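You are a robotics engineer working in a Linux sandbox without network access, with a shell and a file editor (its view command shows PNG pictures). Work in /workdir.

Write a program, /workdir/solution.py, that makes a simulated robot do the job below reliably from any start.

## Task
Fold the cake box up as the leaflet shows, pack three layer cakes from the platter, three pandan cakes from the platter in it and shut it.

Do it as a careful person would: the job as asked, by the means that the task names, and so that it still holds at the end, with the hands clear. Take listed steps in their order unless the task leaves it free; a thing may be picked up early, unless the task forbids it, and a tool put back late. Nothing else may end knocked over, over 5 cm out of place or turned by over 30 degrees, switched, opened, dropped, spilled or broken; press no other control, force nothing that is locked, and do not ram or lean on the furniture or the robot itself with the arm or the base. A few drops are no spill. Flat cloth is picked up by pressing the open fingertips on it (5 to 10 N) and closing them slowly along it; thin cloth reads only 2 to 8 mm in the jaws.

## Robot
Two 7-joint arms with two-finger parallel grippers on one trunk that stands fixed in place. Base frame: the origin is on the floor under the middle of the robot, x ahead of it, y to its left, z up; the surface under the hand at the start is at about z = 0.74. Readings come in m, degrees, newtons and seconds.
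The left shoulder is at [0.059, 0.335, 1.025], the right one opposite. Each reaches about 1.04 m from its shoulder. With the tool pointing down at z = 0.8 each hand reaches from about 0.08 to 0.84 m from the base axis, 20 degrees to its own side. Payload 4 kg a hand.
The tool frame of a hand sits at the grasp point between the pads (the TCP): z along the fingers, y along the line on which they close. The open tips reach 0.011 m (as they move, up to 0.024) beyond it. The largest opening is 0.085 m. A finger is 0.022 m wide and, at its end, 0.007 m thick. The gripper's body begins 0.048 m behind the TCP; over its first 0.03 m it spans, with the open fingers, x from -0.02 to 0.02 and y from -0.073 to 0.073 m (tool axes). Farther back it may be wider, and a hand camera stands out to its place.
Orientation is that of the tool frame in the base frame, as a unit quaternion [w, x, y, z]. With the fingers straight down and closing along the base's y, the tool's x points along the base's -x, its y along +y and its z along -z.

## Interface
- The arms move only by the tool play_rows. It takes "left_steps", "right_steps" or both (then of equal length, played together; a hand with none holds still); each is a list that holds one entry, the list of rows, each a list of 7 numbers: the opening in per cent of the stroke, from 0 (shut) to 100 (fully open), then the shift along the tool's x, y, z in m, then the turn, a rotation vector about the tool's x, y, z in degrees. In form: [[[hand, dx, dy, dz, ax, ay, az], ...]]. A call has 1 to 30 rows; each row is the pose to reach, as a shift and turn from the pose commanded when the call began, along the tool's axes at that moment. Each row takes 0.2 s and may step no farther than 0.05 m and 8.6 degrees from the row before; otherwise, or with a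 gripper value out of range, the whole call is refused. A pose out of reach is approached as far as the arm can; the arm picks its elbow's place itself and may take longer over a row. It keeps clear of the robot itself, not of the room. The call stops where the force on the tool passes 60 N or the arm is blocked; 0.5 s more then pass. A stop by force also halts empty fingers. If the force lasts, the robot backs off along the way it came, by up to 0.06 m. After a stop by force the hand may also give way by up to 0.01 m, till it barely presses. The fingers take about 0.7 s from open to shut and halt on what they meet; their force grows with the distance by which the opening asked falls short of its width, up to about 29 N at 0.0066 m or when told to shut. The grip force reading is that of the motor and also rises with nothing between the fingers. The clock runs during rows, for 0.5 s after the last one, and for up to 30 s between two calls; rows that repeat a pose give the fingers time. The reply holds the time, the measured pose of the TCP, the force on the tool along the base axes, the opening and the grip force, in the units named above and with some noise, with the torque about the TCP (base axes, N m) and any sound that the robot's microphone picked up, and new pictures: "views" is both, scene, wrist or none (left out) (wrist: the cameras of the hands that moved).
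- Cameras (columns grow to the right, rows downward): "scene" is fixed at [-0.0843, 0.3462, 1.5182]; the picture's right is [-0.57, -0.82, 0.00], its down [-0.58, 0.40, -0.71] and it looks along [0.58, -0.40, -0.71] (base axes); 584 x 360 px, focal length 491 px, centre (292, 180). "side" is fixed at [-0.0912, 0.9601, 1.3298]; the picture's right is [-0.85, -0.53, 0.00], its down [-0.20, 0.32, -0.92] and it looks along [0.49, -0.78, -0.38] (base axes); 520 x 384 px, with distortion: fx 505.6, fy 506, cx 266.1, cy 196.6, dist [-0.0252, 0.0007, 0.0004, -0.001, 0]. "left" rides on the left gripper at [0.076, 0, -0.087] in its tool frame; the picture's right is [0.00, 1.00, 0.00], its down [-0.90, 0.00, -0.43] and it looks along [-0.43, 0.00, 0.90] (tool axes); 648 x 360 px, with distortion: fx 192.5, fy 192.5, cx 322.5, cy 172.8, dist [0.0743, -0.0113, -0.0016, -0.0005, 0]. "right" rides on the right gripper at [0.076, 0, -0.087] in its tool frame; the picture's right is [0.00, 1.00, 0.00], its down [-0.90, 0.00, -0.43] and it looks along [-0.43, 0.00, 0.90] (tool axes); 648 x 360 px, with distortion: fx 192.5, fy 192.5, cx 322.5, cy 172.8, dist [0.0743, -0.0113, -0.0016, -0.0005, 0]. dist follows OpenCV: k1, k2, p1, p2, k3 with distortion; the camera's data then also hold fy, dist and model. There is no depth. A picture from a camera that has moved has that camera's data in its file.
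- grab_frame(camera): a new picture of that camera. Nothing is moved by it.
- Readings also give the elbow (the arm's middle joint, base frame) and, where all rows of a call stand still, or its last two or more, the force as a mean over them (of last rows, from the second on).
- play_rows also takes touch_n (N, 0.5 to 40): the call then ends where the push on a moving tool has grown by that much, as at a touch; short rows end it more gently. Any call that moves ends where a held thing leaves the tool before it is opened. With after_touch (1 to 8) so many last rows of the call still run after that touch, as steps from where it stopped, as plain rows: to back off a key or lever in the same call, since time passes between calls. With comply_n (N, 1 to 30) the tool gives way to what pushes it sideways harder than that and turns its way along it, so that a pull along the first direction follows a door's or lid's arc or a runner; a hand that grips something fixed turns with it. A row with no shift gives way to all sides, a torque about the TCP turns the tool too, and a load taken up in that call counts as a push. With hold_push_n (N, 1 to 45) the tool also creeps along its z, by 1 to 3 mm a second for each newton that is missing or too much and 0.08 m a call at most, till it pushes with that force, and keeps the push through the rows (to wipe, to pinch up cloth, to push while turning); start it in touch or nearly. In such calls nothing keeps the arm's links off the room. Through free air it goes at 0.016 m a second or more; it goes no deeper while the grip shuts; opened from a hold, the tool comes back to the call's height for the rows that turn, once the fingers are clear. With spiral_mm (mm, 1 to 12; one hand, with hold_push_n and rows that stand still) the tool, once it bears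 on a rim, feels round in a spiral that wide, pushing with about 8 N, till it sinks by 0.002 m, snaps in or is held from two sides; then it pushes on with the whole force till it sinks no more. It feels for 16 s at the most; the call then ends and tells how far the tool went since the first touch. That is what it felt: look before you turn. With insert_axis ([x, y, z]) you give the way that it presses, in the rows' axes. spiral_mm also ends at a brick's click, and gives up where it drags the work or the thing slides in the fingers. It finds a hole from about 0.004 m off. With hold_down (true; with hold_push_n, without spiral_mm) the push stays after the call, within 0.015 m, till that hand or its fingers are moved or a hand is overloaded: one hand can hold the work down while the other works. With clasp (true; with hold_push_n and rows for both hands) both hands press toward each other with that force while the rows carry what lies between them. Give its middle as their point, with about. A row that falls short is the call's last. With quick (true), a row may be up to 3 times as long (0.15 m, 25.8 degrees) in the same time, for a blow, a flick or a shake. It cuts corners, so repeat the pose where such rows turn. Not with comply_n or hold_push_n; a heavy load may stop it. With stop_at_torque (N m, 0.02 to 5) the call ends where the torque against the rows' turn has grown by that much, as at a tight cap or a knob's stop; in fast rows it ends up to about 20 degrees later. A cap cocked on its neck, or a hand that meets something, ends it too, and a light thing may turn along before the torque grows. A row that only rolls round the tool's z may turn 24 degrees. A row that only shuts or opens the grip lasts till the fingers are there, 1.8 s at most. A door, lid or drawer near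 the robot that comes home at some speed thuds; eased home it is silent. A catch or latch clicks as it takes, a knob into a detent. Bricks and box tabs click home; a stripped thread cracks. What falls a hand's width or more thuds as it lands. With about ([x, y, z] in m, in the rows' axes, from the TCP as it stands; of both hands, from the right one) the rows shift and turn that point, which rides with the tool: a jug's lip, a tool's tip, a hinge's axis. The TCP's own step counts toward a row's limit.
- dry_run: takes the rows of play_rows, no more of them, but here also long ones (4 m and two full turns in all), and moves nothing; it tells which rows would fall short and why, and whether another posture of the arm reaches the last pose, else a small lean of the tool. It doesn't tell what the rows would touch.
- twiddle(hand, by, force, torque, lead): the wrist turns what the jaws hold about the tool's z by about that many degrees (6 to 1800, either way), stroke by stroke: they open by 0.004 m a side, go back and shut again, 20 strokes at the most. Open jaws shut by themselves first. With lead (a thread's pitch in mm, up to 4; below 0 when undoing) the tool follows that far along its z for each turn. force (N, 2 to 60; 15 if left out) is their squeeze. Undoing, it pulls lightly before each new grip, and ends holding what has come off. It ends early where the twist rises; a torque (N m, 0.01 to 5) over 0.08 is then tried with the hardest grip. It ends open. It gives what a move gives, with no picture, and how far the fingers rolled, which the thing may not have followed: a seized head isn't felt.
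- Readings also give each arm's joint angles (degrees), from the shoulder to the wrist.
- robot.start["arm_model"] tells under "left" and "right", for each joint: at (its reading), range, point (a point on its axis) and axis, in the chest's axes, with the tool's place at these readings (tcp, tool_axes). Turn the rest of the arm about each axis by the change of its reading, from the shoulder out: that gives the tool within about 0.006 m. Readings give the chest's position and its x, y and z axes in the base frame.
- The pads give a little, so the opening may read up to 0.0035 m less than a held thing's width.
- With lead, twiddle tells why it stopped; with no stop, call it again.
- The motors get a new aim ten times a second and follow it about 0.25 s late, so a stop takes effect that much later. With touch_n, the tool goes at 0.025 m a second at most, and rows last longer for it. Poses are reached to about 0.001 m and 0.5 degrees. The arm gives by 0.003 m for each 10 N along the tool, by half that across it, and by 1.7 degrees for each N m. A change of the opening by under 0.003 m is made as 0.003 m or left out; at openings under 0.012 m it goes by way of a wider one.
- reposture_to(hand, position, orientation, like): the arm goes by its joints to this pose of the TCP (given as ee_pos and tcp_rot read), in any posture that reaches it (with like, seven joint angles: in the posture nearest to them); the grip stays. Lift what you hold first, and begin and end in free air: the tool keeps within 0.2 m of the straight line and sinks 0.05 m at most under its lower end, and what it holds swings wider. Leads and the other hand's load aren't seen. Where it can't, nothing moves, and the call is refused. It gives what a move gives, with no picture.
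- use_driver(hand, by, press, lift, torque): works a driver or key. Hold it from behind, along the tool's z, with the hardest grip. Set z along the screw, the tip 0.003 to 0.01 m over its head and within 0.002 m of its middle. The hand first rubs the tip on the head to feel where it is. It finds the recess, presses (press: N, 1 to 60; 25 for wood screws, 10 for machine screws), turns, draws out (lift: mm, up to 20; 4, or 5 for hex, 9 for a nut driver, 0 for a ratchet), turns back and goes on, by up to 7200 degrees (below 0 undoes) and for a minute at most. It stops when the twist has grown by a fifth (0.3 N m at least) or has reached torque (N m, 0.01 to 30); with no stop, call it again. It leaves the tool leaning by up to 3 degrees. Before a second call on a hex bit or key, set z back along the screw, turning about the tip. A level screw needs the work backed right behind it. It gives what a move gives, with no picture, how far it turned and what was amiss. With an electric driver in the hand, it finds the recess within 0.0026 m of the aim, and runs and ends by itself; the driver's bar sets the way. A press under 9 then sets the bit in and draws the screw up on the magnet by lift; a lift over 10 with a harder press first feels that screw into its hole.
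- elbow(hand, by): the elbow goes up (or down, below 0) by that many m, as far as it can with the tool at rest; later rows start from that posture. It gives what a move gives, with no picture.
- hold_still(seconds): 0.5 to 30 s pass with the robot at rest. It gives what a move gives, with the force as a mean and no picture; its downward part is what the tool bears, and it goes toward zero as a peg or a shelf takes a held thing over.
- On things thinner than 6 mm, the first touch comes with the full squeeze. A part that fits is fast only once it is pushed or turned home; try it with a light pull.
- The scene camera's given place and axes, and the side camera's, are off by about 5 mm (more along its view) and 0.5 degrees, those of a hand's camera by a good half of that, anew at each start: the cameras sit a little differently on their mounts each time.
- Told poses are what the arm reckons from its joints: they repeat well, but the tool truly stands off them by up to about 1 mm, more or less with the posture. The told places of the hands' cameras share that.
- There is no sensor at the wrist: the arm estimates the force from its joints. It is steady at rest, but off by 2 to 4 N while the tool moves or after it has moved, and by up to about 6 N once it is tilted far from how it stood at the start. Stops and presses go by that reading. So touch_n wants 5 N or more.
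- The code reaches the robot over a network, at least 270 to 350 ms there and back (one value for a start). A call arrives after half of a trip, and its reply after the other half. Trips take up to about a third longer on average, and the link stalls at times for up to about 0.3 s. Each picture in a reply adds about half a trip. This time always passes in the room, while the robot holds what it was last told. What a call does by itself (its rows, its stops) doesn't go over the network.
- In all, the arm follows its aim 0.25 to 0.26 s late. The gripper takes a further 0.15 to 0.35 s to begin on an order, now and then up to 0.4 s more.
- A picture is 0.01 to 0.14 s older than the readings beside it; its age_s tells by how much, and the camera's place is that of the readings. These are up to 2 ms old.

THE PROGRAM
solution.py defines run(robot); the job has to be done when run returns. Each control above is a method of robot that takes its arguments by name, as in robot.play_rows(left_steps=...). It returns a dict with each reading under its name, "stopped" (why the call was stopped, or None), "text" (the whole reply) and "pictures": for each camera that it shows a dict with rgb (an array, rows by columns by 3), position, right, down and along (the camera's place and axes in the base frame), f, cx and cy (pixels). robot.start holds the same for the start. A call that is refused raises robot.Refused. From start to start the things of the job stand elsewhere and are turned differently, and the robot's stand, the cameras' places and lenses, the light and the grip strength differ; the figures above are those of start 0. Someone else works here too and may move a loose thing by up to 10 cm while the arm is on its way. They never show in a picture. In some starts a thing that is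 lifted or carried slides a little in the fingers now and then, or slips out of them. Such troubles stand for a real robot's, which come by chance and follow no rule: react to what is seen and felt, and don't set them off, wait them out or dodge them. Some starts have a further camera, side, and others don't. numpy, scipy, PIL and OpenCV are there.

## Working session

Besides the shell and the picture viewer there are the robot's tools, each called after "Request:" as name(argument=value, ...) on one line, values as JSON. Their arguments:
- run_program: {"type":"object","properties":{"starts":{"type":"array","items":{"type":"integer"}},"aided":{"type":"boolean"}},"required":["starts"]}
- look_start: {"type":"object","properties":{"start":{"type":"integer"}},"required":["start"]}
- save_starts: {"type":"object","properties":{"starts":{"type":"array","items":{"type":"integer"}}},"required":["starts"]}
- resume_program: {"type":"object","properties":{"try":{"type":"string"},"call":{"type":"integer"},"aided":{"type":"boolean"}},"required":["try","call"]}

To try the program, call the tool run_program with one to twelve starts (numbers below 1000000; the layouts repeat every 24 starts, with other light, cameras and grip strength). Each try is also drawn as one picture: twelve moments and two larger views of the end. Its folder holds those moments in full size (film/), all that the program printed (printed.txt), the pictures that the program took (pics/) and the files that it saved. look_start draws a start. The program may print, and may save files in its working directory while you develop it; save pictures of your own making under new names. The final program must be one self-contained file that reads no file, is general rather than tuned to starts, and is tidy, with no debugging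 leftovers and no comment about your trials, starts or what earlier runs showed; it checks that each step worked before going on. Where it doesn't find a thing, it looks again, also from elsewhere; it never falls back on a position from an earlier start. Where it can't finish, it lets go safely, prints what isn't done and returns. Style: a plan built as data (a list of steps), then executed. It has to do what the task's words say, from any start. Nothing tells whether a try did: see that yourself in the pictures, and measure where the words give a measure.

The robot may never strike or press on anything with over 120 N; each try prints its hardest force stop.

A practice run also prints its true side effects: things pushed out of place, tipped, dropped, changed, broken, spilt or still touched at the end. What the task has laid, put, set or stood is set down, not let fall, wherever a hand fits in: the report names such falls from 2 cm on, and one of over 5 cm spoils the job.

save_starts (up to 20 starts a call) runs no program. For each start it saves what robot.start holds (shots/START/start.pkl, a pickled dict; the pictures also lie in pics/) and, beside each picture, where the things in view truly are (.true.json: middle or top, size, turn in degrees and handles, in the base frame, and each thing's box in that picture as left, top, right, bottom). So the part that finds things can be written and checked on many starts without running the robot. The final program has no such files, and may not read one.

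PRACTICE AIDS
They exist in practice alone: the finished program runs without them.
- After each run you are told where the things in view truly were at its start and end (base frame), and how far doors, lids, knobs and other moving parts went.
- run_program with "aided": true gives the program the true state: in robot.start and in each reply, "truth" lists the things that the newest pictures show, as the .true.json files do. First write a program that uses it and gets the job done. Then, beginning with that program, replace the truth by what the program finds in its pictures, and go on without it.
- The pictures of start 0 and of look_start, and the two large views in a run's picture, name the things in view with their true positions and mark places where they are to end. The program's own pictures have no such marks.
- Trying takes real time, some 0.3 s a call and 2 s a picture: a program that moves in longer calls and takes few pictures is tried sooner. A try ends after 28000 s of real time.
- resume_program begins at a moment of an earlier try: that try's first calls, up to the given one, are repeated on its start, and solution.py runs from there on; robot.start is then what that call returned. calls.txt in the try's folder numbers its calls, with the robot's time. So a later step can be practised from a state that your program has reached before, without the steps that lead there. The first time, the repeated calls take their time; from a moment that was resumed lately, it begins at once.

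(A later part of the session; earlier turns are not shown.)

Request:
run_program(starts=[15,25,26,27,29,31,32,36,37,38,41,42], aided=true)

```text
start 15: the program ran to its end; ended at 982 s after 524 calls; force stops 0; side effects: none; picture: runs/068_start15/film.png
truly, at the start (base frame, m): cake box middle [0.528, -0.189, 0.741], turned -171.0 degrees; layer cake middle [0.589, 0.233, 0.755], turned -86.0 degrees; cake box inside top [0.529, -0.191, 0.743], turned -171.0 degrees; layer cake middle [0.519, 0.23, 0.755], turned -93.0 degrees; layer cake middle [0.449, 0.227, 0.755], turned -84.0 degrees; pandan cake middle [0.591, 0.163, 0.755], turned 12.0 degrees; pandan cake middle [0.521, 0.16, 0.755], turned -38.0 degrees; pandan cake middle [0.451, 0.157, 0.755], turned -88.0 degrees; cake box front wall middle [0.513, -0.089, 0.741], turned to -0.0 degrees (shut 90.0, open 0.0); cake box wall top middle [0.508, -0.061, 0.741], turned to -0.0 degrees (shut 90.0, open 0.0); cake box inner wall middle [0.504, -0.034, 0.741], turned to 0.0 degrees (shut 90.0, open 0.0); cake box left front ear middle [0.627, -0.07, 0.741], turned to -0.0 degrees (shut 90.0, open 0.0); cake box left side middle [0.643, -0.171, 0.741], turned to 0.0 degrees (shut 90.0, open 0.0); platter middle [0.52, 0.196, 0.746], turned -88.0 degrees; cake box right front ear middle [0.398, -0.106, 0.741], turned to -0.0 degrees (shut 90.0, open 0.0); cake box right side middle [0.414, -0.207, 0.741], turned to 0.0 degrees (shut 90.0, open 0.0)
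truly, at the end (base frame, m): cake box middle [0.437, 0.012, 0.741], turned 179.0 degrees; layer cake middle [0.49, 0.009, 0.754], turned 179.0 degrees; cake box inside top [0.436, 0.01, 0.743], turned 179.0 degrees; layer cake middle [0.437, 0.011, 0.754], turned 179.0 degrees; layer cake middle [0.385, 0.011, 0.754], turned 179.0 degrees; pandan cake middle [0.468, -0.03, 0.754], turned -90.0 degrees; pandan cake middle [0.405, -0.032, 0.754], turned 12.0 degrees; pandan cake middle [0.437, 0.052, 0.754], turned -23.0 degrees; cake box wall top middle [0.437, 0.085, 0.791], turned to 87.2 degrees (shut 90.0, open 0.0); cake box front wall middle [0.437, 0.088, 0.766], turned to 89.4 degrees (shut 90.0, open 0.0); cake box inner wall middle [0.437, 0.081, 0.767], turned to 92.0 degrees (shut 90.0, open 0.0); cake box right front ear middle [0.375, 0.086, 0.766], turned to 89.6 degrees (shut 90.0, open 0.0); cake box lid flap middle [0.437, 0.077, 0.764], turned to 84.7 degrees (shut 90.0, open 0.0); cake box left front ear middle [0.5, 0.084, 0.766], turned to 89.6 degrees (shut 90.0, open 0.0); cake box back wall middle [0.436, -0.066, 0.766], turned to 87.6 degrees (shut 90.0, open 0.0); cake box left back ear middle [0.5, -0.063, 0.766], turned to 89.4 degrees (shut 90.0, open 0.0)
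truly, parts that move: cake box front wall turns from 90 (shut) to 0 (open) degrees: -0 at the start, -0 to 90.6 on the way, 89.4 at the end; cake box wall top turns from 90 (shut) to 0 (open) degrees: -0 at the start, -0 to 95 on the way, 87.2 at the end; cake box inner wall turns from 90 (shut) to 0 (open) degrees: 0 at the start, 0 to 154.4 on the way, 92 at the end; cake box left front ear turns from 90 (shut) to 0 (open) degrees: -0 at the start, -75.4 to 167.8 on the way, 89.6 at the end; cake box left side turns from 90 (shut) to 0 (open) degrees: 0 at the start, 0 to 160.3 on the way, 89.8 at the end; cake box right front ear turns from 90 (shut) to 0 (open) degrees: -0 at the start, -77 to 170.8 on the way, 89.6 at the end; cake box right side turns from 90 (shut) to 0 (open) degrees: 0 at the start, 0 to 160.6 on the way, 89.8 at the end; cake box right back ear turns from 90 (shut) to 0 (open) degrees: 0 at the start, -77 to 168.3 on the way, 89.4 at the end
pack layer cake 2: the cake has left the jaws

start 25: the program ran to its end; ended at 997 s after 514 calls; force stops 0; side effects: none; picture: runs/068_start25/film.png
truly, at the start (base frame, m): cake box middle [0.479, -0.254, 0.741], turned -178.0 degrees; layer cake middle [0.533, -0.017, 0.755], turned 88.0 degrees; cake box inside top [0.479, -0.256, 0.743], turned -178.0 degrees; layer cake middle [0.603, -0.014, 0.755], turned 97.0 degrees; layer cake middle [0.463, -0.021, 0.755], turned 95.0 degrees; pandan cake middle [0.599, 0.056, 0.755], turned 93.0 degrees; pandan cake middle [0.46, 0.049, 0.755], turned -167.0 degrees; pandan cake middle [0.529, 0.053, 0.755], turned 143.0 degrees; platter middle [0.531, 0.017, 0.746], turned 93.0 degrees; cake box back wall middle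 [0.483, -0.355, 0.741], turned to -0.0 degrees (shut 90.0, open 0.0); cake box right side middle [0.363, -0.259, 0.741], turned to 0.0 degrees (shut 90.0, open 0.0); cake box front wall middle [0.475, -0.153, 0.741], turned to -0.0 degrees (shut 90.0, open 0.0); cake box right back ear middle [0.367, -0.359, 0.741], turned to 0.0 degrees (shut 90.0, open 0.0); cake box left side middle [0.595, -0.249, 0.741], turned to 0.0 degrees (shut 90.0, open 0.0); cake box left back ear middle [0.599, -0.35, 0.741], turned to 0.0 degrees (shut 90.0, open 0.0); cake box wall top middle [0.474, -0.125, 0.741], turned to -0.0 degrees (shut 90.0, open 0.0)
truly, at the end (base frame, m): cake box middle [0.437, -0.15, 0.741], turned 179.0 degrees; layer cake middle [0.465, -0.021, 0.755], turned 98.0 degrees; cake box inside top [0.437, -0.151, 0.743], turned 179.0 degrees; layer cake middle [0.49, -0.153, 0.754], turned -1.0 degrees; layer cake middle [0.603, -0.014, 0.755], turned 97.0 degrees; pandan cake middle [0.599, 0.056, 0.755], turned 93.0 degrees; pandan cake middle [0.46, 0.049, 0.755], turned -167.0 degrees; pandan cake middle [0.529, 0.053, 0.755], turned 143.0 degrees; cake box lid flap middle [0.434, -0.382, 0.868], turned to 67.8 degrees (shut 90.0, open 0.0); cake box left lid wing middle [0.521, -0.32, 0.826], turned to 92.2 degrees (shut 90.0, open 0.0); cake box lid middle [0.435, -0.327, 0.808], turned to -0.2 degrees (shut 90.0, open 0.0); cake box right lid wing middle [0.348, -0.318, 0.826], turned to 91.8 degrees (shut 90.0, open 0.0); cake box wall top middle [0.438, -0.076, 0.791], turned to 87.2 degrees (shut 90.0, open 0.0); cake box front wall middle [0.438, -0.073, 0.766], turned to 89.4 degrees (shut 90.0, open 0.0); cake box inner wall middle [0.438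, -0.08, 0.767], turned to 91.9 degrees (shut 90.0, open 0.0); cake box right front ear middle [0.376, -0.075, 0.766], turned to 89.6 degrees (shut 90.0, open 0.0)
truly, parts that move: cake box back wall turns from 90 (shut) to 0 (open) degrees: -0 at the start, -0.1 to 33.8 on the way, 33.8 at the end; cake box right side turns from 90 (shut) to 0 (open) degrees: 0 at the start, 0 to 159.8 on the way, 89.8 at the end; cake box front wall turns from 90 (shut) to 0 (open) degrees: -0 at the start, -0 to 90.9 on the way, 89.4 at the end; cake box right back ear turns from 90 (shut) to 0 (open) degrees: 0 at the start, -71.9 to 168.3 on the way, 90.9 at the end; cake box left side turns from 90 (shut) to 0 (open) degrees: 0 at the start, 0 to 160.5 on the way, 89.8 at the end; cake box left back ear turns from 90 (shut) to 0 (open) degrees: 0 at the start, -75.3 to 168.4 on the way, 90.7 at the end; cake box wall top turns from 90 (shut) to 0 (open) degrees: -0 at the start, -0 to 94.9 on the way, 87.2 at the end; cake box right front ear turns from 90 (shut) to 0 (open) degrees: -0 at the start, -71.9 to 168 on the way, 89.6 at the end
pack layer cake 1: the cake has left the jaws
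pack layer cake 1: the cake has left the jaws
pack layer cake 2: the cake has left the jaws
pack layer cake 2: the cake has left the jaws
pack layer cake 2: the cake has left the jaws
pack layer cake 2: the cake has left the jaws
pack layer cake 2: the cake has left the jaws
Not done: pack layer cake 2; pack layer cake 3; pack pandan cake 1; pack pandan cake 2; pack pandan cake 3; swing the lid over and tuck its flap in; press the lid home

start 26: the program ran to its end; ended at 978 s after 498 calls; force stops 0; side effects: none; picture: runs/068_start26/film.png
truly, at the start (base frame, m): cake box middle [0.491, -0.181, 0.741], turned 171.0 degrees; layer cake middle [0.461, 0.109, 0.755], turned 89.0 degrees; cake box inside top [0.491, -0.182, 0.743], turned 171.0 degrees; layer cake middle [0.53, 0.114, 0.755], turned 98.0 degrees; layer cake middle [0.391, 0.104, 0.755], turned 96.0 degrees; pandan cake middle [0.525, 0.184, 0.755], turned 94.0 degrees; pandan cake middle [0.455, 0.179, 0.755], turned 144.0 degrees; pandan cake middle [0.385, 0.174, 0.755], turned -166.0 degrees; green napkin middle [0.638, 0.34, 0.755], its own corners [[0.609, 0.319, 0.741], [0.584, 0.35, 0.77], [0.576, 0.401, 0.743], [0.734, 0.266, 0.741]], 29% lying open; cake box left side middle [0.606, -0.199, 0.741], turned to 0.0 degrees (shut 90.0, open 0.0); cake box front wall middle [0.508, -0.081, 0.741], turned to -0.0 degrees (shut 90.0, open 0.0); platter middle [0.458, 0.143, 0.746], turned 94.0 degrees; cake box back wall middle [0.475, -0.281, 0.741], turned to -0.0 degrees (shut 90.0, open 0.0); cake box wall top middle [0.512, -0.053, 0.741], turned to -0.0 degrees (shut 90.0, open 0.0); cake box left front ear middle [0.622, -0.098, 0.741], turned to -0.0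 degrees (shut 90.0, open 0.0); cake box right side middle [0.377, -0.162, 0.741], turned to 0.0 degrees (shut 90.0, open 0.0)
truly, at the end (base frame, m): cake box middle [0.436, -0.027, 0.741], turned 179.0 degrees; layer cake middle [0.49, -0.031, 0.754], turned 0.0 degrees; cake box inside top [0.436, -0.028, 0.743], turned 179.0 degrees; layer cake middle [0.437, -0.03, 0.754], turned 0.0 degrees; layer cake middle [0.386, -0.029, 0.754], turned 0.0 degrees; pandan cake middle [0.468, -0.073, 0.754], turned -139.0 degrees; pandan cake middle [0.405, -0.071, 0.754], turned 142.0 degrees; pandan cake middle [0.437, 0.013, 0.754], turned 110.0 degrees; cake box wall top middle [0.436, 0.047, 0.791], turned to 87.6 degrees (shut 90.0, open 0.0); cake box front wall middle [0.436, 0.05, 0.766], turned to 89.4 degrees (shut 90.0, open 0.0); cake box inner wall middle [0.436, 0.043, 0.767], turned to 91.6 degrees (shut 90.0, open 0.0); cake box right front ear middle [0.374, 0.047, 0.766], turned to 89.6 degrees (shut 90.0, open 0.0); cake box lid flap middle [0.436, 0.039, 0.764], turned to 84.8 degrees (shut 90.0, open 0.0); cake box back wall middle [0.435, -0.104, 0.766], turned to 87.6 degrees (shut 90.0, open 0.0); cake box left front ear middle [0.499, 0.046, 0.766], turned to 89.6 degrees (shut 90.0, open 0.0); platter middle [0.458, 0.143, 0.746], turned 94.0 degrees
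truly, parts that move: cake box left side turns from 90 (shut) to 0 (open) degrees: 0 at the start, 0 to 155.7 on the way, 89.8 at the end; cake box front wall turns from 90 (shut) to 0 (open) degrees: -0 at the start, -0 to 91.5 on the way, 89.4 at the end; cake box back wall turns from 90 (shut) to 0 (open) degrees: -0 at the start, -0.1 to 90.5 on the way, 87.6 at the end; cake box wall top turns from 90 (shut) to 0 (open) degrees: -0 at the start, -0 to 95 on the way, 87.6 at the end; cake box left front ear turns from 90 (shut) to 0 (open) degrees: -0 at the start, -57.1 to 168.4 on the way, 89.6 at the end; cake box right side turns from 90 (shut) to 0 (open) degrees: 0 at the start, 0 to 160.4 on the way, 89.8 at the end; cake box right back ear turns from 90 (shut) to 0 (open) degrees: 0 at the start, -75.4 to 168.3 on the way, 89.4 at the end; cake box right front ear turns from 90 (shut) to 0 (open) degrees: -0 at the start, -75.4 to 168.4 on the way, 89.6 at the end

start 27: the program ran to its end; ended at 1034 s after 504 calls; force stops 0; side effects: none; picture: runs/068_start27/film.png
truly, at the start (base frame, m): cake box middle [0.48, -0.103, 0.741], turned -162.0 degrees; layer cake middle [0.37, 0.205, 0.755], turned -21.0 degrees; cake box inside top [0.48, -0.104, 0.743], turned -162.0 degrees; layer cake middle [0.399, 0.269, 0.755], turned -30.0 degrees; layer cake middle [0.429, 0.332, 0.755], turned -23.0 degrees; pandan cake middle [0.492, 0.303, 0.755], turned 75.0 degrees; pandan cake middle [0.463, 0.239, 0.755], turned 25.0 degrees; pandan cake middle [0.433, 0.176, 0.755], turned -25.0 degrees; platter middle [0.43, 0.255, 0.746], turned -25.0 degrees; cake box right front ear middle [0.337, -0.042, 0.741], turned to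 -0.0 degrees (shut 90.0, open 0.0); cake box front wall middle [0.448, -0.007, 0.741], turned to -0.0 degrees (shut 90.0, open 0.0); cake box wall top middle [0.439, 0.02, 0.741], turned to -0.0 degrees (shut 90.0, open 0.0); cake box inner wall middle [0.43, 0.046, 0.741], turned to -0.0 degrees (shut 90.0, open 0.0); cake box right side middle [0.369, -0.139, 0.741], turned to 0.0 degrees (shut 90.0, open 0.0); cake box left front ear middle [0.558, 0.031, 0.741], turned to -0.0 degrees (shut 90.0, open 0.0); green napkin middle [0.638, 0.441, 0.755], its own corners [[0.609, 0.42, 0.741], [0.583, 0.45, 0.77], [0.576, 0.501, 0.743], [0.734, 0.367, 0.741]], 29% lying open
truly, at the end (base frame, m): cake box middle [0.435, 0.008, 0.741], turned 180.0 degrees; layer cake middle [0.488, 0.004, 0.754], turned 180.0 degrees; cake box inside top [0.435, 0.007, 0.743], turned 180.0 degrees; layer cake middle [0.436, 0.006, 0.754], turned 180.0 degrees; layer cake middle [0.382, 0.005, 0.754], turned 180.0 degrees; pandan cake middle [0.465, -0.035, 0.754], turned -11.0 degrees; pandan cake middle [0.404, -0.035, 0.754], turned 25.0 degrees; pandan cake middle [0.435, 0.049, 0.754], turned 74.0 degrees; cake box wall top middle [0.435, 0.082, 0.791], turned to 85.3 degrees (shut 90.0, open 0.0); cake box front wall middle [0.435, 0.085, 0.766], turned to 89.4 degrees (shut 90.0, open 0.0); cake box inner wall middle [0.435, 0.078, 0.767], turned to 93.8 degrees (shut 90.0, open 0.0); cake box right front ear middle [0.373, 0.082, 0.766], turned to 89.6 degrees (shut 90.0, open 0.0); cake box lid flap middle [0.435, 0.073, 0.764], turned to 84.9 degrees (shut 90.0, open 0.0); cake box back wall middle [0.434, -0.069, 0.766], turned to 87.6 degrees (shut 90.0, open 0.0);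 cake box left front ear middle [0.497, 0.081, 0.766], turned to 89.6 degrees (shut 90.0, open 0.0); cake box left back ear middle [0.498, -0.065, 0.766], turned to 89.4 degrees (shut 90.0, open 0.0)
truly, parts that move: cake box right front ear turns from 90 (shut) to 0 (open) degrees: -0 at the start, -72.3 to 168.3 on the way, 89.6 at the end; cake box front wall turns from 90 (shut) to 0 (open) degrees: -0 at the start, -0 to 91.2 on the way, 89.4 at the end; cake box wall top turns from 90 (shut) to 0 (open) degrees: -0 at the start, -0 to 95 on the way, 85.3 at the end; cake box inner wall turns from 90 (shut) to 0 (open) degrees: -0 at the start, -0.1 to 154.4 on the way, 93.8 at the end; cake box right side turns from 90 (shut) to 0 (open) degrees: 0 at the start, 0 to 159.7 on the way, 89.8 at the end; cake box left front ear turns from 90 (shut) to 0 (open) degrees: -0 at the start, -53.9 to 170.2 on the way, 89.6 at the end; cake box right back ear turns from 90 (shut) to 0 (open) degrees: 0 at the start, -72.3 to 168.1 on the way, 89.4 at the end; cake box back wall turns from 90 (shut) to 0 (open) degrees: -0 at the start, -0.1 to 90.5 on the way, 87.6 at the end

start 29: the program ran to its end; ended at 990 s after 498 calls; force stops 0; side effects: none; picture: runs/068_start29/film.png
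truly, at the start (base frame, m): cake box middle [0.444, -0.119, 0.741], turned -146.0 degrees; layer cake middle [0.424, 0.242, 0.755], turned -171.0 degrees; cake box inside top [0.445, -0.121, 0.743], turned -146.0 degrees; layer cake middle [0.408, 0.31, 0.755], turned -162.0 degrees; layer cake middle [0.441, 0.174, 0.755], turned -164.0 degrees; pandan cake middle [0.356, 0.226, 0.755], turned -116.0 degrees; pandan cake middle [0.373, 0.158, 0.755], turned -66.0 degrees; pandan cake middle [0.34, 0.294, 0.755], turned -166.0 degrees; cake box wall top middle [0.371, -0.013, 0.741], turned to -0.0 degrees (shut 90.0, open 0.0); cake box front wall middle [0.387, -0.036, 0.741], turned to -0.0 degrees (shut 90.0, open 0.0); cake box inner wall middle [0.356, 0.01, 0.741], turned to -0.0 degrees (shut 90.0, open 0.0); cake box right front ear middle [0.291, -0.1, 0.741], turned to -0.0 degrees (shut 90.0, open 0.0); cake box left front ear middle [0.482, 0.031, 0.741], turned to -0.0 degrees (shut 90.0, open 0.0); green napkin middle [0.688, 0.44, 0.755], its own corners [[0.659, 0.419, 0.741], [0.634, 0.45, 0.77], [0.626, 0.501, 0.743], [0.784, 0.366, 0.741]], 29% lying open; cake box right side middle [0.349, -0.185, 0.741], turned to 0.0 degrees (shut 90.0, open 0.0); cake box left side middle [0.54, -0.054, 0.741], turned to 0.0 degrees (shut 90.0, open 0.0)
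truly, at the end (base frame, m): cake box middle [0.436, 0.007, 0.741], turned 179.0 degrees; layer cake middle [0.489, 0.003, 0.754], turned 180.0 degrees; cake box inside top [0.436, 0.005, 0.743], turned 179.0 degrees; layer cake middle [0.436, 0.005, 0.754], turned 179.0 degrees; layer cake middle [0.385, 0.005, 0.754], turned 179.0 degrees; pandan cake middle [0.466, -0.038, 0.754], turned -52.0 degrees; pandan cake middle [0.404, -0.039, 0.754], turned -103.0 degrees; pandan cake middle [0.436, 0.044, 0.754], turned -168.0 degrees; cake box wall top middle [0.437, 0.08, 0.791], turned to 87.5 degrees (shut 90.0, open 0.0); cake box front wall middle [0.437, 0.083, 0.766], turned to 89.4 degrees (shut 90.0, open 0.0); cake box inner wall middle [0.437, 0.076, 0.767], turned to 91.7 degrees (shut 90.0, open 0.0); cake box lid flap middle [0.437, 0.072, 0.764], turned to 84.8 degrees (shut 90.0, open 0.0); cake box back wall middle [0.435, -0.071, 0.766], turned to 87.6 degrees (shut 90.0, open 0.0); cake box left front ear middle [0.499, 0.079, 0.766], turned to 89.6 degrees (shut 90.0, open 0.0); cake box left back ear middle [0.499, -0.068, 0.766], turned to 89.4 degrees (shut 90.0, open 0.0); cake box lid middle [0.436, 0.0, 0.787], turned to 94.9 degrees (shut 90.0, open 0.0)
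truly, parts that move: cake box wall top turns from 90 (shut) to 0 (open) degrees: -0 at the start, -0 to 95 on the way, 87.5 at the end; cake box front wall turns from 90 (shut) to 0 (open) degrees: -0 at the start, -0 to 90.6 on the way, 89.4 at the end; cake box inner wall turns from 90 (shut) to 0 (open) degrees: -0 at the start, -0.1 to 154.4 on the way, 91.7 at the end; cake box right front ear turns from 90 (shut) to 0 (open) degrees: -0 at the start, -74.3 to 168.9 on the way, 89.6 at the end; cake box left front ear turns from 90 (shut) to 0 (open) degrees: -0 at the start, -72.2 to 168 on the way, 89.6 at the end; cake box right side turns from 90 (shut) to 0 (open) degrees: 0 at the start, 0 to 160.2 on the way, 89.8 at the end; cake box left side turns from 90 (shut) to 0 (open) degrees: 0 at the start, 0 to 159.8 on the way, 89.8 at the end; cake box back wall turns from 90 (shut) to 0 (open) degrees: -0 at the start, -0.1 to 90.5 on the way, 87.6 at the end

start 31: the program ran to its end; ended at 971 s after 501 calls; force stops 0; side effects: none; picture: runs/068_start31/film.png
truly, at the start (base frame, m): cake box middle [0.569, -0.185, 0.741], turned -163.0 degrees; layer cake middle [0.614, 0.108, 0.755], turned 111.0 degrees; cake box inside top [0.57, -0.187, 0.743], turned -163.0 degrees; layer cake middle [0.48, 0.068, 0.755], turned 109.0 degrees; layer cake middle [0.547, 0.088, 0.755], turned 102.0 degrees; pandan cake middle [0.594, 0.175, 0.755], turned 107.0 degrees; pandan cake middle [0.527, 0.155, 0.755], turned 157.0 degrees; pandan cake middle [0.46, 0.135, 0.755], turned -153.0 degrees; cake box right side middle [0.458, -0.219, 0.741], turned to 0.0 degrees (shut 90.0, open 0.0); cake box right back ear middle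 [0.487, -0.315, 0.741], turned to 0.0 degrees (shut 90.0, open 0.0); cake box back wall middle [0.598, -0.282, 0.741], turned to -0.0 degrees (shut 90.0, open 0.0); cake box right front ear middle [0.428, -0.121, 0.741], turned to -0.0 degrees (shut 90.0, open 0.0); cake box front wall middle [0.54, -0.088, 0.741], turned to -0.0 degrees (shut 90.0, open 0.0); cake box wall top middle [0.532, -0.062, 0.741], turned to -0.0 degrees (shut 90.0, open 0.0); platter middle [0.537, 0.121, 0.746], turned 107.0 degrees; cake box inner wall middle [0.524, -0.035, 0.741], turned to 0.0 degrees (shut 90.0, open 0.0)
truly, at the end (base frame, m): cake box middle [0.407, -0.066, 0.741], turned -174.0 degrees; layer cake middle [0.456, -0.064, 0.754], turned 6.0 degrees; cake box inside top [0.407, -0.068, 0.743], turned -174.0 degrees; layer cake middle [0.404, -0.069, 0.754], turned 6.0 degrees; layer cake middle [0.352, -0.074, 0.754], turned 6.0 degrees; pandan cake middle [0.441, -0.11, 0.754], turned -135.0 degrees; pandan cake middle [0.378, -0.114, 0.754], turned 177.0 degrees; pandan cake middle [0.4, -0.028, 0.754], turned 112.0 degrees; cake box wall top middle [0.399, 0.007, 0.791], turned to 86.1 degrees (shut 90.0, open 0.0); cake box front wall middle [0.399, 0.011, 0.766], turned to 89.4 degrees (shut 90.0, open 0.0); cake box inner wall middle [0.4, 0.003, 0.767], turned to 93.1 degrees (shut 90.0, open 0.0); cake box right front ear middle [0.337, 0.001, 0.766], turned to 89.6 degrees (shut 90.0, open 0.0); cake box lid flap middle [0.4, -0.001, 0.764], turned to 84.7 degrees (shut 90.0, open 0.0); cake box back wall middle [0.415, -0.143, 0.766], turned to 87.6 degrees (shut 90.0, open 0.0); cake box left front ear middle [0.461, 0.014, 0.766], turned to 89.6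 degrees (shut 90.0, open 0.0); cake box left back ear middle [0.478, -0.132, 0.766], turned to 89.4 degrees (shut 90.0, open 0.0)
truly, parts that move: cake box right side turns from 90 (shut) to 0 (open) degrees: 0 at the start, 0 to 155.4 on the way, 89.8 at the end; cake box right back ear turns from 90 (shut) to 0 (open) degrees: 0 at the start, -56.5 to 168.6 on the way, 89.4 at the end; cake box back wall turns from 90 (shut) to 0 (open) degrees: -0 at the start, -1 to 90.5 on the way, 87.6 at the end; cake box right front ear turns from 90 (shut) to 0 (open) degrees: -0 at the start, -56.5 to 169.7 on the way, 89.6 at the end; cake box front wall turns from 90 (shut) to 0 (open) degrees: -0 at the start, -0 to 91.4 on the way, 89.4 at the end; cake box wall top turns from 90 (shut) to 0 (open) degrees: -0 at the start, -0 to 95 on the way, 86.1 at the end; cake box inner wall turns from 90 (shut) to 0 (open) degrees: 0 at the start, 0 to 154.4 on the way, 93.1 at the end; cake box lid turns from 90 (shut) to 0 (open) degrees: 0 at the start, -1 to 95 on the way, 95 at the end

start 32: the program ran to its end; ended at 966 s after 491 calls; force stops 0; side effects: none; picture: runs/068_start32/film.png
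truly, at the start (base frame, m): cake box middle [0.445, -0.152, 0.741], turned 172.0 degrees; layer cake middle [0.334, 0.21, 0.755], turned -76.0 degrees; cake box inside top [0.445, -0.154, 0.743], turned 172.0 degrees; layer cake middle [0.403, 0.222, 0.755], turned -85.0 degrees; layer cake middle [0.472, 0.234, 0.755], turned -78.0 degrees; pandan cake middle [0.415, 0.153, 0.755], turned -30.0 degrees; pandan cake middle [0.484, 0.165, 0.755], turned 20.0 degrees; pandan cake middle [0.346, 0.141, 0.755], turned -80.0 degrees; platter middle [0.409, 0.188, 0.746], turned -80.0 degrees; cake box front wall middle [0.458, -0.052, 0.741], turned to -0.0 degrees (shut 90.0, open 0.0); cake box wall top middle [0.462, -0.024, 0.741], turned to -0.0 degrees (shut 90.0, open 0.0); cake box right side middle [0.33, -0.137, 0.741], turned to 0.0 degrees (shut 90.0, open 0.0); cake box inner wall middle [0.466, 0.003, 0.741], turned to -0.0 degrees (shut 90.0, open 0.0); cake box left side middle [0.56, -0.168, 0.741], turned to 0.0 degrees (shut 90.0, open 0.0); cake box right front ear middle [0.344, -0.035, 0.741], turned to -0.0 degrees (shut 90.0, open 0.0); cake box back wall middle [0.432, -0.253, 0.741], turned to -0.0 degrees (shut 90.0, open 0.0)
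truly, at the end (base frame, m): cake box middle [0.435, 0.008, 0.741], turned 179.0 degrees; layer cake middle [0.489, 0.003, 0.754], turned 179.0 degrees; cake box inside top [0.435, 0.006, 0.743], turned 179.0 degrees; layer cake middle [0.437, 0.004, 0.754], turned 179.0 degrees; layer cake middle [0.385, 0.005, 0.754], turned 179.0 degrees; pandan cake middle [0.467, -0.038, 0.754], turned -2.0 degrees; pandan cake middle [0.405, -0.036, 0.754], turned -51.0 degrees; pandan cake middle [0.437, 0.047, 0.754], turned 35.0 degrees; cake box wall top middle [0.437, 0.081, 0.791], turned to 87.0 degrees (shut 90.0, open 0.0); cake box front wall middle [0.437, 0.084, 0.766], turned to 89.4 degrees (shut 90.0, open 0.0); cake box inner wall middle [0.436, 0.077, 0.767], turned to 92.2 degrees (shut 90.0, open 0.0); cake box right front ear middle [0.374, 0.082, 0.766], turned to 89.6 degrees (shut 90.0, open 0.0); cake box lid flap middle [0.436, 0.073, 0.764], turned to 84.8 degrees (shut 90.0, open 0.0); cake box back wall middle [0.434, -0.07, 0.766], turned to 87.6 degrees (shut 90.0, open 0.0); platter middle [0.409, 0.188, 0.746], turned -80.0 degrees; cake box left front ear middle [0.499, 0.08, 0.766], turned to 89.6 degrees (shut 90.0, open 0.0)
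truly, parts that move: cake box front wall turns from 90 (shut) to 0 (open) degrees: -0 at the start, -0 to 90.6 on the way, 89.4 at the end; cake box wall top turns from 90 (shut) to 0 (open) degrees: -0 at the start, -0 to 95 on the way, 87 at the end; cake box right side turns from 90 (shut) to 0 (open) degrees: 0 at the start, 0 to 160.4 on the way, 89.8 at the end; cake box inner wall turns from 90 (shut) to 0 (open) degrees: -0 at the start, -0 to 154.4 on the way, 92.2 at the end; cake box left side turns from 90 (shut) to 0 (open) degrees: 0 at the start, 0 to 159.9 on the way, 89.8 at the end; cake box right front ear turns from 90 (shut) to 0 (open) degrees: -0 at the start, -76.4 to 168.3 on the way, 89.6 at the end; cake box back wall turns from 90 (shut) to 0 (open) degrees: -0 at the start, -0.1 to 90.5 on the way, 87.6 at the end; cake box left back ear turns from 90 (shut) to 0 (open) degrees: 0 at the start, -71.2 to 167.8 on the way, 89.4 at the end

start 36: the program ran to its end; ended at 1015 s after 515 calls; force stops 0; side effects: none; picture: runs/068_start36/film.png
truly, at the start (base frame, m): cake box middle [0.488, -0.237, 0.741], turned 161.0 degrees; layer cake middle [0.642, -0.003, 0.755], turned -175.0 degrees; cake box inside top [0.487, -0.238, 0.743], turned 161.0 degrees; layer cake middle [0.636, 0.137, 0.755], turned -173.0 degrees; layer cake middle [0.639, 0.067, 0.755], turned 178.0 degrees; pandan cake middle [0.566, 0.133, 0.755], turned -177.0 degrees; pandan cake middle [0.569, 0.063, 0.755], turned -127.0 degrees; pandan cake middle [0.572, -0.007, 0.755], turned -77.0 degrees; cake box front wall middle [0.521, -0.141, 0.741], turned to -0.0 degrees (shut 90.0, open 0.0); cake box wall top middle [0.53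, -0.114, 0.741], turned to -0.0 degrees (shut 90.0, open 0.0); platter middle [0.605, 0.065, 0.746], turned -177.0 degrees; cake box inner wall middle [0.538, -0.089, 0.741], turned to -0.0 degrees (shut 90.0, open 0.0); cake box left front ear middle [0.631, -0.177, 0.741], turned to -0.0 degrees (shut 90.0, open 0.0); cake box left side middle [0.598, -0.274, 0.741], turned to 0.0 degrees (shut 90.0, open 0.0); cake box right front ear middle [0.411, -0.102, 0.741], turned to -0.0 degrees (shut 90.0, open 0.0); cake box right side middle [0.378, -0.199, 0.741], turned to 0.0 degrees (shut 90.0, open 0.0)
truly, at the end (base frame, m): cake box middle [0.434, -0.141, 0.741], turned 178.0 degrees; layer cake middle [0.486, -0.146, 0.754], turned 178.0 degrees; cake box inside top [0.434, -0.143, 0.743], turned 178.0 degrees; layer cake middle [0.433, -0.144, 0.754], turned 178.0 degrees; layer cake middle [0.38, -0.142, 0.754], turned 178.0 degrees; pandan cake middle [0.464, -0.188, 0.754], turned -48.0 degrees; pandan cake middle [0.402, -0.186, 0.754], turned -118.0 degrees; pandan cake middle [0.436, -0.103, 0.754], turned -168.0 degrees; cake box wall top middle [0.436, -0.068, 0.791], turned to 86.9 degrees (shut 90.0, open 0.0); cake box front wall middle [0.436, -0.065, 0.766], turned to 89.4 degrees (shut 90.0, open 0.0); cake box inner wall middle [0.436, -0.072, 0.767], turned to 92.3 degrees (shut 90.0, open 0.0); cake box right front ear middle [0.373, -0.066, 0.766], turned to 89.6 degrees (shut 90.0, open 0.0); cake box lid flap middle [0.436, -0.076, 0.764], turned to 84.9 degrees (shut 90.0, open 0.0); cake box back wall middle [0.431, -0.219, 0.766], turned to 87.6 degrees (shut 90.0, open 0.0); cake box left front ear middle [0.498, -0.07, 0.766],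 turned to 89.6 degrees (shut 90.0, open 0.0); cake box left back ear middle [0.496, -0.217, 0.766], turned to 89.4 degrees (shut 90.0, open 0.0)
truly, parts that move: cake box front wall turns from 90 (shut) to 0 (open) degrees: -0 at the start, -0 to 91 on the way, 89.4 at the end; cake box wall top turns from 90 (shut) to 0 (open) degrees: -0 at the start, -0 to 95 on the way, 86.9 at the end; cake box inner wall turns from 90 (shut) to 0 (open) degrees: -0 at the start, -0 to 154.4 on the way, 92.3 at the end; cake box left front ear turns from 90 (shut) to 0 (open) degrees: -0 at the start, -59.1 to 168.3 on the way, 89.6 at the end; cake box left side turns from 90 (shut) to 0 (open) degrees: 0 at the start, 0 to 156.3 on the way, 89.8 at the end; cake box right front ear turns from 90 (shut) to 0 (open) degrees: -0 at the start, -74.4 to 168.5 on the way, 89.6 at the end; cake box right side turns from 90 (shut) to 0 (open) degrees: 0 at the start, 0 to 160.2 on the way, 89.8 at the end; cake box back wall turns from 90 (shut) to 0 (open) degrees: -0 at the start, -0.1 to 90.5 on the way, 87.6 at the end

start 37: the program ran to its end; ended at 1008 s after 510 calls; force stops 0; side effects: none; picture: runs/068_start37/film.png
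truly, at the start (base frame, m): cake box middle [0.401, -0.13, 0.741], turned 157.0 degrees; layer cake middle [0.439, 0.259, 0.755], turned -103.0 degrees; cake box inside top [0.4, -0.132, 0.743], turned 157.0 degrees; layer cake middle [0.508, 0.249, 0.755], turned -96.0 degrees; layer cake middle [0.37, 0.269, 0.755], turned -94.0 degrees; pandan cake middle [0.36, 0.2, 0.755], turned -98.0 degrees; pandan cake middle [0.498, 0.18, 0.755], turned 2.0 degrees; pandan cake middle [0.429, 0.19, 0.755], turned -48.0 degrees; cake box left side middle [0.508, -0.175, 0.741], turned to -0.0 degrees (shut 90.0, open 0.0); cake box left front ear middle [0.547, -0.081, 0.741], turned to -0.0 degrees (shut 90.0, open 0.0); green napkin middle [0.688, 0.441, 0.755], its own corners [[0.659, 0.42, 0.741], [0.633, 0.45, 0.77], [0.626, 0.501, 0.743], [0.784, 0.367, 0.741]], 29% lying open; cake box front wall middle [0.44, -0.037, 0.741], turned to -0.0 degrees (shut 90.0, open 0.0); cake box wall top middle [0.451, -0.011, 0.741], turned to -0.0 degrees (shut 90.0, open 0.0); cake box left back ear middle [0.469, -0.268, 0.741], turned to 0.0 degrees (shut 90.0, open 0.0); cake box inner wall middle [0.461, 0.014, 0.741], turned to -0.0 degrees (shut 90.0, open 0.0); cake box back wall middle [0.362, -0.224, 0.741], turned to -0.0 degrees (shut 90.0, open 0.0)
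truly, at the end (base frame, m): cake box middle [0.435, 0.014, 0.741], turned 178.0 degrees; layer cake middle [0.485, 0.012, 0.754], turned 178.0 degrees; cake box inside top [0.435, 0.013, 0.743], turned 178.0 degrees; layer cake middle [0.434, 0.014, 0.754], turned 178.0 degrees; layer cake middle [0.381, 0.015, 0.754], turned 178.0 degrees; pandan cake middle [0.466, -0.031, 0.754], turned -37.0 degrees; pandan cake middle [0.403, -0.03, 0.754], turned 13.0 degrees; pandan cake middle [0.438, 0.054, 0.754], turned -86.0 degrees; cake box wall top middle [0.437, 0.088, 0.791], turned to 87.2 degrees (shut 90.0, open 0.0); cake box front wall middle [0.437, 0.091, 0.766], turned to 89.4 degrees (shut 90.0, open 0.0); cake box inner wall middle [0.437, 0.084, 0.767], turned to 91.9 degrees (shut 90.0, open 0.0); cake box right front ear middle [0.375, 0.09, 0.766], turned to 89.6 degrees (shut 90.0, open 0.0); cake box lid flap middle [0.437, 0.079, 0.764], turned to 84.7 degrees (shut 90.0, open 0.0); cake box left front ear middle [0.499, 0.086, 0.766], turned to 89.6 degrees (shut 90.0, open 0.0); cake box back wall middle [0.433, -0.063, 0.766], turned to 87.6 degrees (shut 90.0, open 0.0); cake box left back ear middle [0.497, -0.061, 0.766], turned to 89.4 degrees (shut 90.0, open 0.0)
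truly, parts that move: cake box left side turns from 90 (shut) to 0 (open) degrees: -0 at the start, -0 to 158.3 on the way, 89.8 at the end; cake box left front ear turns from 90 (shut) to 0 (open) degrees: -0 at the start, -66 to 168.3 on the way, 89.6 at the end; cake box front wall turns from 90 (shut) to 0 (open) degrees: -0 at the start, -0 to 90.6 on the way, 89.4 at the end; cake box wall top turns from 90 (shut) to 0 (open) degrees: -0 at the start, -0 to 95 on the way, 87.2 at the end; cake box left back ear turns from 90 (shut) to 0 (open) degrees: 0 at the start, -66 to 169 on the way, 89.4 at the end; cake box inner wall turns from 90 (shut) to 0 (open) degrees: -0 at the start, -0 to 154.4 on the way, 91.9 at the end; cake box back wall turns from 90 (shut) to 0 (open) degrees: -0 at the start, -0.1 to 90.5 on the way, 87.6 at the end; cake box left lid wing turns from 90 (shut) to 0 (open) degrees: 0 at the start, 0 to 172 on the way, 92.5 at the end

start 38: the program ran to its end; ended at 949 s after 496 calls; force stops 0; side effects: none; picture: runs/068_start38/film.png
truly, at the start (base frame, m): cake box middle [0.473, -0.287, 0.741], turned -171.0 degrees; layer cake middle [0.56, 0.023, 0.755], turned 74.0 degrees; cake box inside top [0.473, -0.289, 0.743], turned -171.0 degrees; layer cake middle [0.494, 0.047, 0.755], turned 65.0 degrees; layer cake middle [0.428, 0.07, 0.755], turned 72.0 degrees; pandan cake middle [0.584, 0.089, 0.755], turned 70.0 degrees; pandan cake middle [0.452, 0.136, 0.755], turned 170.0 degrees; pandan cake middle [0.518, 0.113, 0.755], turned 120.0 degrees; platter middle [0.506, 0.079, 0.746], turned 70.0 degrees; cake box back wall middle [0.488, -0.387, 0.741], turned to -0.0 degrees (shut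 90.0, open 0.0); cake box right side middle [0.358, -0.304, 0.741], turned to 0.0 degrees (shut 90.0, open 0.0); cake box front wall middle [0.457, -0.187, 0.741], turned to -0.0 degrees (shut 90.0, open 0.0); cake box left side middle [0.587, -0.27, 0.741], turned to 0.0 degrees (shut 90.0, open 0.0); cake box wall top middle [0.453, -0.159, 0.741], turned to -0.0 degrees (shut 90.0, open 0.0); cake box right back ear middle [0.373, -0.404, 0.741], turned to 0.0 degrees (shut 90.0, open 0.0); cake box right front ear middle [0.343, -0.203, 0.741], turned to -0.0 degrees (shut 90.0, open 0.0)
truly, at the end (base frame, m): cake box middle [0.433, -0.1, 0.741], turned 179.0 degrees; layer cake middle [0.487, -0.104, 0.754], turned -1.0 degrees; cake box inside top [0.433, -0.102, 0.743], turned 179.0 degrees; layer cake middle [0.437, -0.103, 0.754], turned -1.0 degrees; layer cake middle [0.384, -0.102, 0.754], turned -1.0 degrees; pandan cake middle [0.465, -0.144, 0.754], turned 136.0 degrees; pandan cake middle [0.402, -0.143, 0.754], turned -175.0 degrees; pandan cake middle [0.435, -0.06, 0.754], turned 86.0 degrees; cake box wall top middle [0.435, -0.026, 0.791], turned to 87.2 degrees (shut 90.0, open 0.0); cake box front wall middle [0.435, -0.023, 0.766], turned to 89.4 degrees (shut 90.0, open 0.0); cake box inner wall middle [0.435, -0.03, 0.767], turned to 91.9 degrees (shut 90.0, open 0.0); cake box right front ear middle [0.372, -0.025, 0.766], turned to 89.6 degrees (shut 90.0, open 0.0); cake box lid flap middle [0.434, -0.035, 0.764], turned to 84.7 degrees (shut 90.0, open 0.0); cake box back wall middle [0.431, -0.177, 0.766], turned to 87.6 degrees (shut 90.0, open 0.0); cake box left front ear middle [0.497, -0.028, 0.766], turned to 89.6 degrees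 (shut 90.0, open 0.0); cake box left back ear middle [0.496, -0.175, 0.766], turned to 89.4 degrees (shut 90.0, open 0.0)
truly, parts that move: cake box back wall turns from 90 (shut) to 0 (open) degrees: -0 at the start, -0.1 to 90.5 on the way, 87.6 at the end; cake box right side turns from 90 (shut) to 0 (open) degrees: 0 at the start, 0 to 160.2 on the way, 89.8 at the end; cake box front wall turns from 90 (shut) to 0 (open) degrees: -0 at the start, -0 to 91.4 on the way, 89.4 at the end; cake box left side turns from 90 (shut) to 0 (open) degrees: 0 at the start, 0 to 156.3 on the way, 89.8 at the end; cake box wall top turns from 90 (shut) to 0 (open) degrees: -0 at the start, -0 to 95 on the way, 87.2 at the end; cake box right back ear turns from 90 (shut) to 0 (open) degrees: 0 at the start, -74.3 to 167.4 on the way, 89.4 at the end; cake box right front ear turns from 90 (shut) to 0 (open) degrees: -0 at the start, -74.3 to 168.5 on the way, 89.6 at the end; cake box inner wall turns from 90 (shut) to 0 (open) degrees: -0 at the start, -0.1 to 154.4 on the way, 91.9 at the end

start 41: the program ran to its end; ended at 962 s after 489 calls; force stops 0; side effects: none; picture: runs/068_start41/film.png
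truly, at the start (base frame, m): cake box middle [0.497, -0.301, 0.741], turned -173.0 degrees; layer cake middle [0.466, 0.077, 0.755], turned -115.0 degrees; cake box inside top [0.498, -0.303, 0.743], turned -173.0 degrees; layer cake middle [0.4, 0.101, 0.755], turned -106.0 degrees; layer cake middle [0.531, 0.053, 0.755], turned -108.0 degrees; pandan cake middle [0.376, 0.036, 0.755], turned -110.0 degrees; pandan cake middle [0.442, 0.011, 0.755], turned -60.0 degrees; pandan cake middle [0.507, -0.013, 0.755], turned -10.0 degrees; platter middle [0.454, 0.045, 0.746], turned -110.0 degrees; cake box front wall middle [0.485, -0.2, 0.741], turned to -0.0 degrees (shut 90.0, open 0.0); cake box right side middle [0.382, -0.316, 0.741], turned to 0.0 degrees (shut 90.0, open 0.0); cake box wall top middle [0.481, -0.173, 0.741], turned to -0.0 degrees (shut 90.0, open 0.0); cake box right front ear middle [0.369, -0.214, 0.741], turned to -0.0 degrees (shut 90.0, open 0.0); cake box back wall middle [0.51, -0.401, 0.741], turned to -0.0 degrees (shut 90.0, open 0.0); cake box inner wall middle [0.478, -0.146, 0.741], turned to 0.0 degrees (shut 90.0, open 0.0); cake box left side middle [0.613, -0.286, 0.741], turned to 0.0 degrees (shut 90.0, open 0.0)
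truly, at the end (base frame, m): cake box middle [0.437, -0.15, 0.741], turned 179.0 degrees; layer cake middle [0.488, -0.154, 0.754], turned 179.0 degrees; cake box inside top [0.437, -0.151, 0.743], turned 179.0 degrees; layer cake middle [0.436, -0.153, 0.754], turned 179.0 degrees; layer cake middle [0.384, -0.152, 0.754], turned 179.0 degrees; pandan cake middle [0.466, -0.196, 0.754], turned 18.0 degrees; pandan cake middle [0.404, -0.193, 0.754], turned -32.0 degrees; pandan cake middle [0.437, -0.111, 0.754], turned -81.0 degrees; cake box wall top middle [0.438, -0.076, 0.791], turned to 87.1 degrees (shut 90.0, open 0.0); cake box front wall middle [0.438, -0.073, 0.766], turned to 89.4 degrees (shut 90.0, open 0.0); cake box inner wall middle [0.438, -0.08, 0.767], turned to 92.1 degrees (shut 90.0, open 0.0); cake box right front ear middle [0.376, -0.076, 0.766], turned to 89.6 degrees (shut 90.0, open 0.0); cake box lid flap middle [0.438, -0.085, 0.764], turned to 84.9 degrees (shut 90.0, open 0.0); cake box back wall middle [0.436, -0.227, 0.766], turned to 87.6 degrees (shut 90.0, open 0.0); cake box left front ear middle [0.5, -0.077, 0.766], turned to 89.6 degrees (shut 90.0, open 0.0); cake box left back ear middle [0.501, -0.224, 0.766], turned to 89.4 degrees (shut 90.0, open 0.0)
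truly, parts that move: cake box front wall turns from 90 (shut) to 0 (open) degrees: -0 at the start, -0 to 90.6 on the way, 89.4 at the end; cake box right side turns from 90 (shut) to 0 (open) degrees: 0 at the start, 0 to 159.7 on the way, 89.8 at the end; cake box wall top turns from 90 (shut) to 0 (open) degrees: -0 at the start, -0 to 95 on the way, 87.1 at the end; cake box right front ear turns from 90 (shut) to 0 (open) degrees: -0 at the start, -71.6 to 169.4 on the way, 89.6 at the end; cake box back wall turns from 90 (shut) to 0 (open) degrees: -0 at the start, -0.1 to 90.5 on the way, 87.6 at the end; cake box inner wall turns from 90 (shut) to 0 (open) degrees: 0 at the start, 0 to 154.4 on the way, 92.1 at the end; cake box left side turns from 90 (shut) to 0 (open) degrees: 0 at the start, 0 to 157.5 on the way, 89.8 at the end; cake box left front ear turns from 90 (shut) to 0 (open) degrees: -0 at the start, -63.3 to 168.6 on the way, 89.6 at the end

start 42: the program ran to its end; ended at 1037 s after 508 calls; force stops 0; side effects: none; picture: runs/068_start42/film.png
truly, at the start (base frame, m): cake box middle [0.358, -0.169, 0.742], turned -151.0 degrees; layer cake middle [0.438, 0.051, 0.755], turned 162.0 degrees; cake box inside top [0.358, -0.17, 0.743], turned -151.0 degrees; layer cake middle [0.486, 0.183, 0.755], turned 164.0 degrees; layer cake middle [0.462, 0.117, 0.755], turned 155.0 degrees; pandan cake middle [0.397, 0.141, 0.755], turned -150.0 degrees; pandan cake middle [0.421, 0.207, 0.755], turned 160.0 degrees; pandan cake middle [0.372, 0.075, 0.755], turned -100.0 degrees; cake box left back ear middle [0.508, -0.201, 0.741], turned to 0.0 degrees (shut 90.0, open 0.0); cake box left lid wing middle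 [0.547, -0.293, 0.742], turned to 0.0 degrees (shut 90.0, open 0.0); cake box back wall middle [0.407, -0.258, 0.742], turned to 0.0 degrees (shut 90.0, open 0.0); cake box left side middle [0.459, -0.113, 0.742], turned to -0.0 degrees (shut 90.0, open 0.0); cake box lid middle [0.453, -0.342, 0.742], turned to -0.0 degrees (shut 90.0, open 0.0); green napkin middle [0.638, 0.341, 0.755], its own corners [[0.609, 0.32, 0.741], [0.583, 0.35, 0.77], [0.576, 0.401, 0.743], [0.734, 0.267, 0.741]], 29% lying open; cake box leaflet middle [0.781, -0.158, 0.873], turned -104.0 degrees; cake box lid flap middle [0.497, -0.422, 0.742], turned to 0.0 degrees (shut 90.0, open 0.0)
truly, at the end (base frame, m): cake box middle [0.436, -0.087, 0.741], turned 178.0 degrees; layer cake middle [0.49, -0.091, 0.754], turned 178.0 degrees; cake box inside top [0.436, -0.089, 0.743], turned 178.0 degrees; layer cake middle [0.439, -0.089, 0.754], turned -2.0 degrees; layer cake middle [0.387, -0.087, 0.754], turned -2.0 degrees; pandan cake middle [0.465, -0.136, 0.754], turned -71.0 degrees; pandan cake middle [0.403, -0.133, 0.754], turned -138.0 degrees; pandan cake middle [0.438, -0.05, 0.754], turned 176.0 degrees; cake box wall top middle [0.438, -0.014, 0.791], turned to 87.0 degrees (shut 90.0, open 0.0); cake box front wall middle [0.438, -0.011, 0.766], turned to 89.4 degrees (shut 90.0, open 0.0); cake box inner wall middle [0.438, -0.018, 0.767], turned to 92.1 degrees (shut 90.0, open 0.0); cake box right front ear middle [0.376, -0.012, 0.766], turned to 89.6 degrees (shut 90.0, open 0.0); cake box lid flap middle [0.438, -0.022, 0.764], turned to 84.7 degrees (shut 90.0, open 0.0); cake box back wall middle [0.434, -0.165, 0.766], turned to 87.6 degrees (shut 90.0, open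 0.0); cake box left front ear middle [0.501, -0.016, 0.766], turned to 89.6 degrees (shut 90.0, open 0.0); cake box lid middle [0.436, -0.095, 0.787], turned to 95.0 degrees (shut 90.0, open 0.0)
truly, parts that move: cake box left back ear turns from 90 (shut) to 0 (open) degrees: 0 at the start, -76.4 to 168.8 on the way, 89.4 at the end; cake box left lid wing turns from 90 (shut) to 0 (open) degrees: 0 at the start, 0 to 172 on the way, 92.5 at the end; cake box back wall turns from 90 (shut) to 0 (open) degrees: 0 at the start, -0.1 to 90.5 on the way, 87.6 at the end; cake box left side turns from 90 (shut) to 0 (open) degrees: -0 at the start, -0 to 160.5 on the way, 89.8 at the end; cake box lid turns from 90 (shut) to 0 (open) degrees: -0 at the start, -0.4 to 95 on the way, 95 at the end; cake box lid flap turns from 90 (shut) to 0 (open) degrees: 0 at the start, 0 to 134.4 on the way, 84.7 at the end; cake box left front ear turns from 90 (shut) to 0 (open) degrees: -0 at the start, -76.4 to 168.4 on the way, 89.6 at the end; cake box right back ear turns from 90 (shut) to 0 (open) degrees: 0 at the start, -73.1 to 168.6 on the way, 89.4 at the end
```

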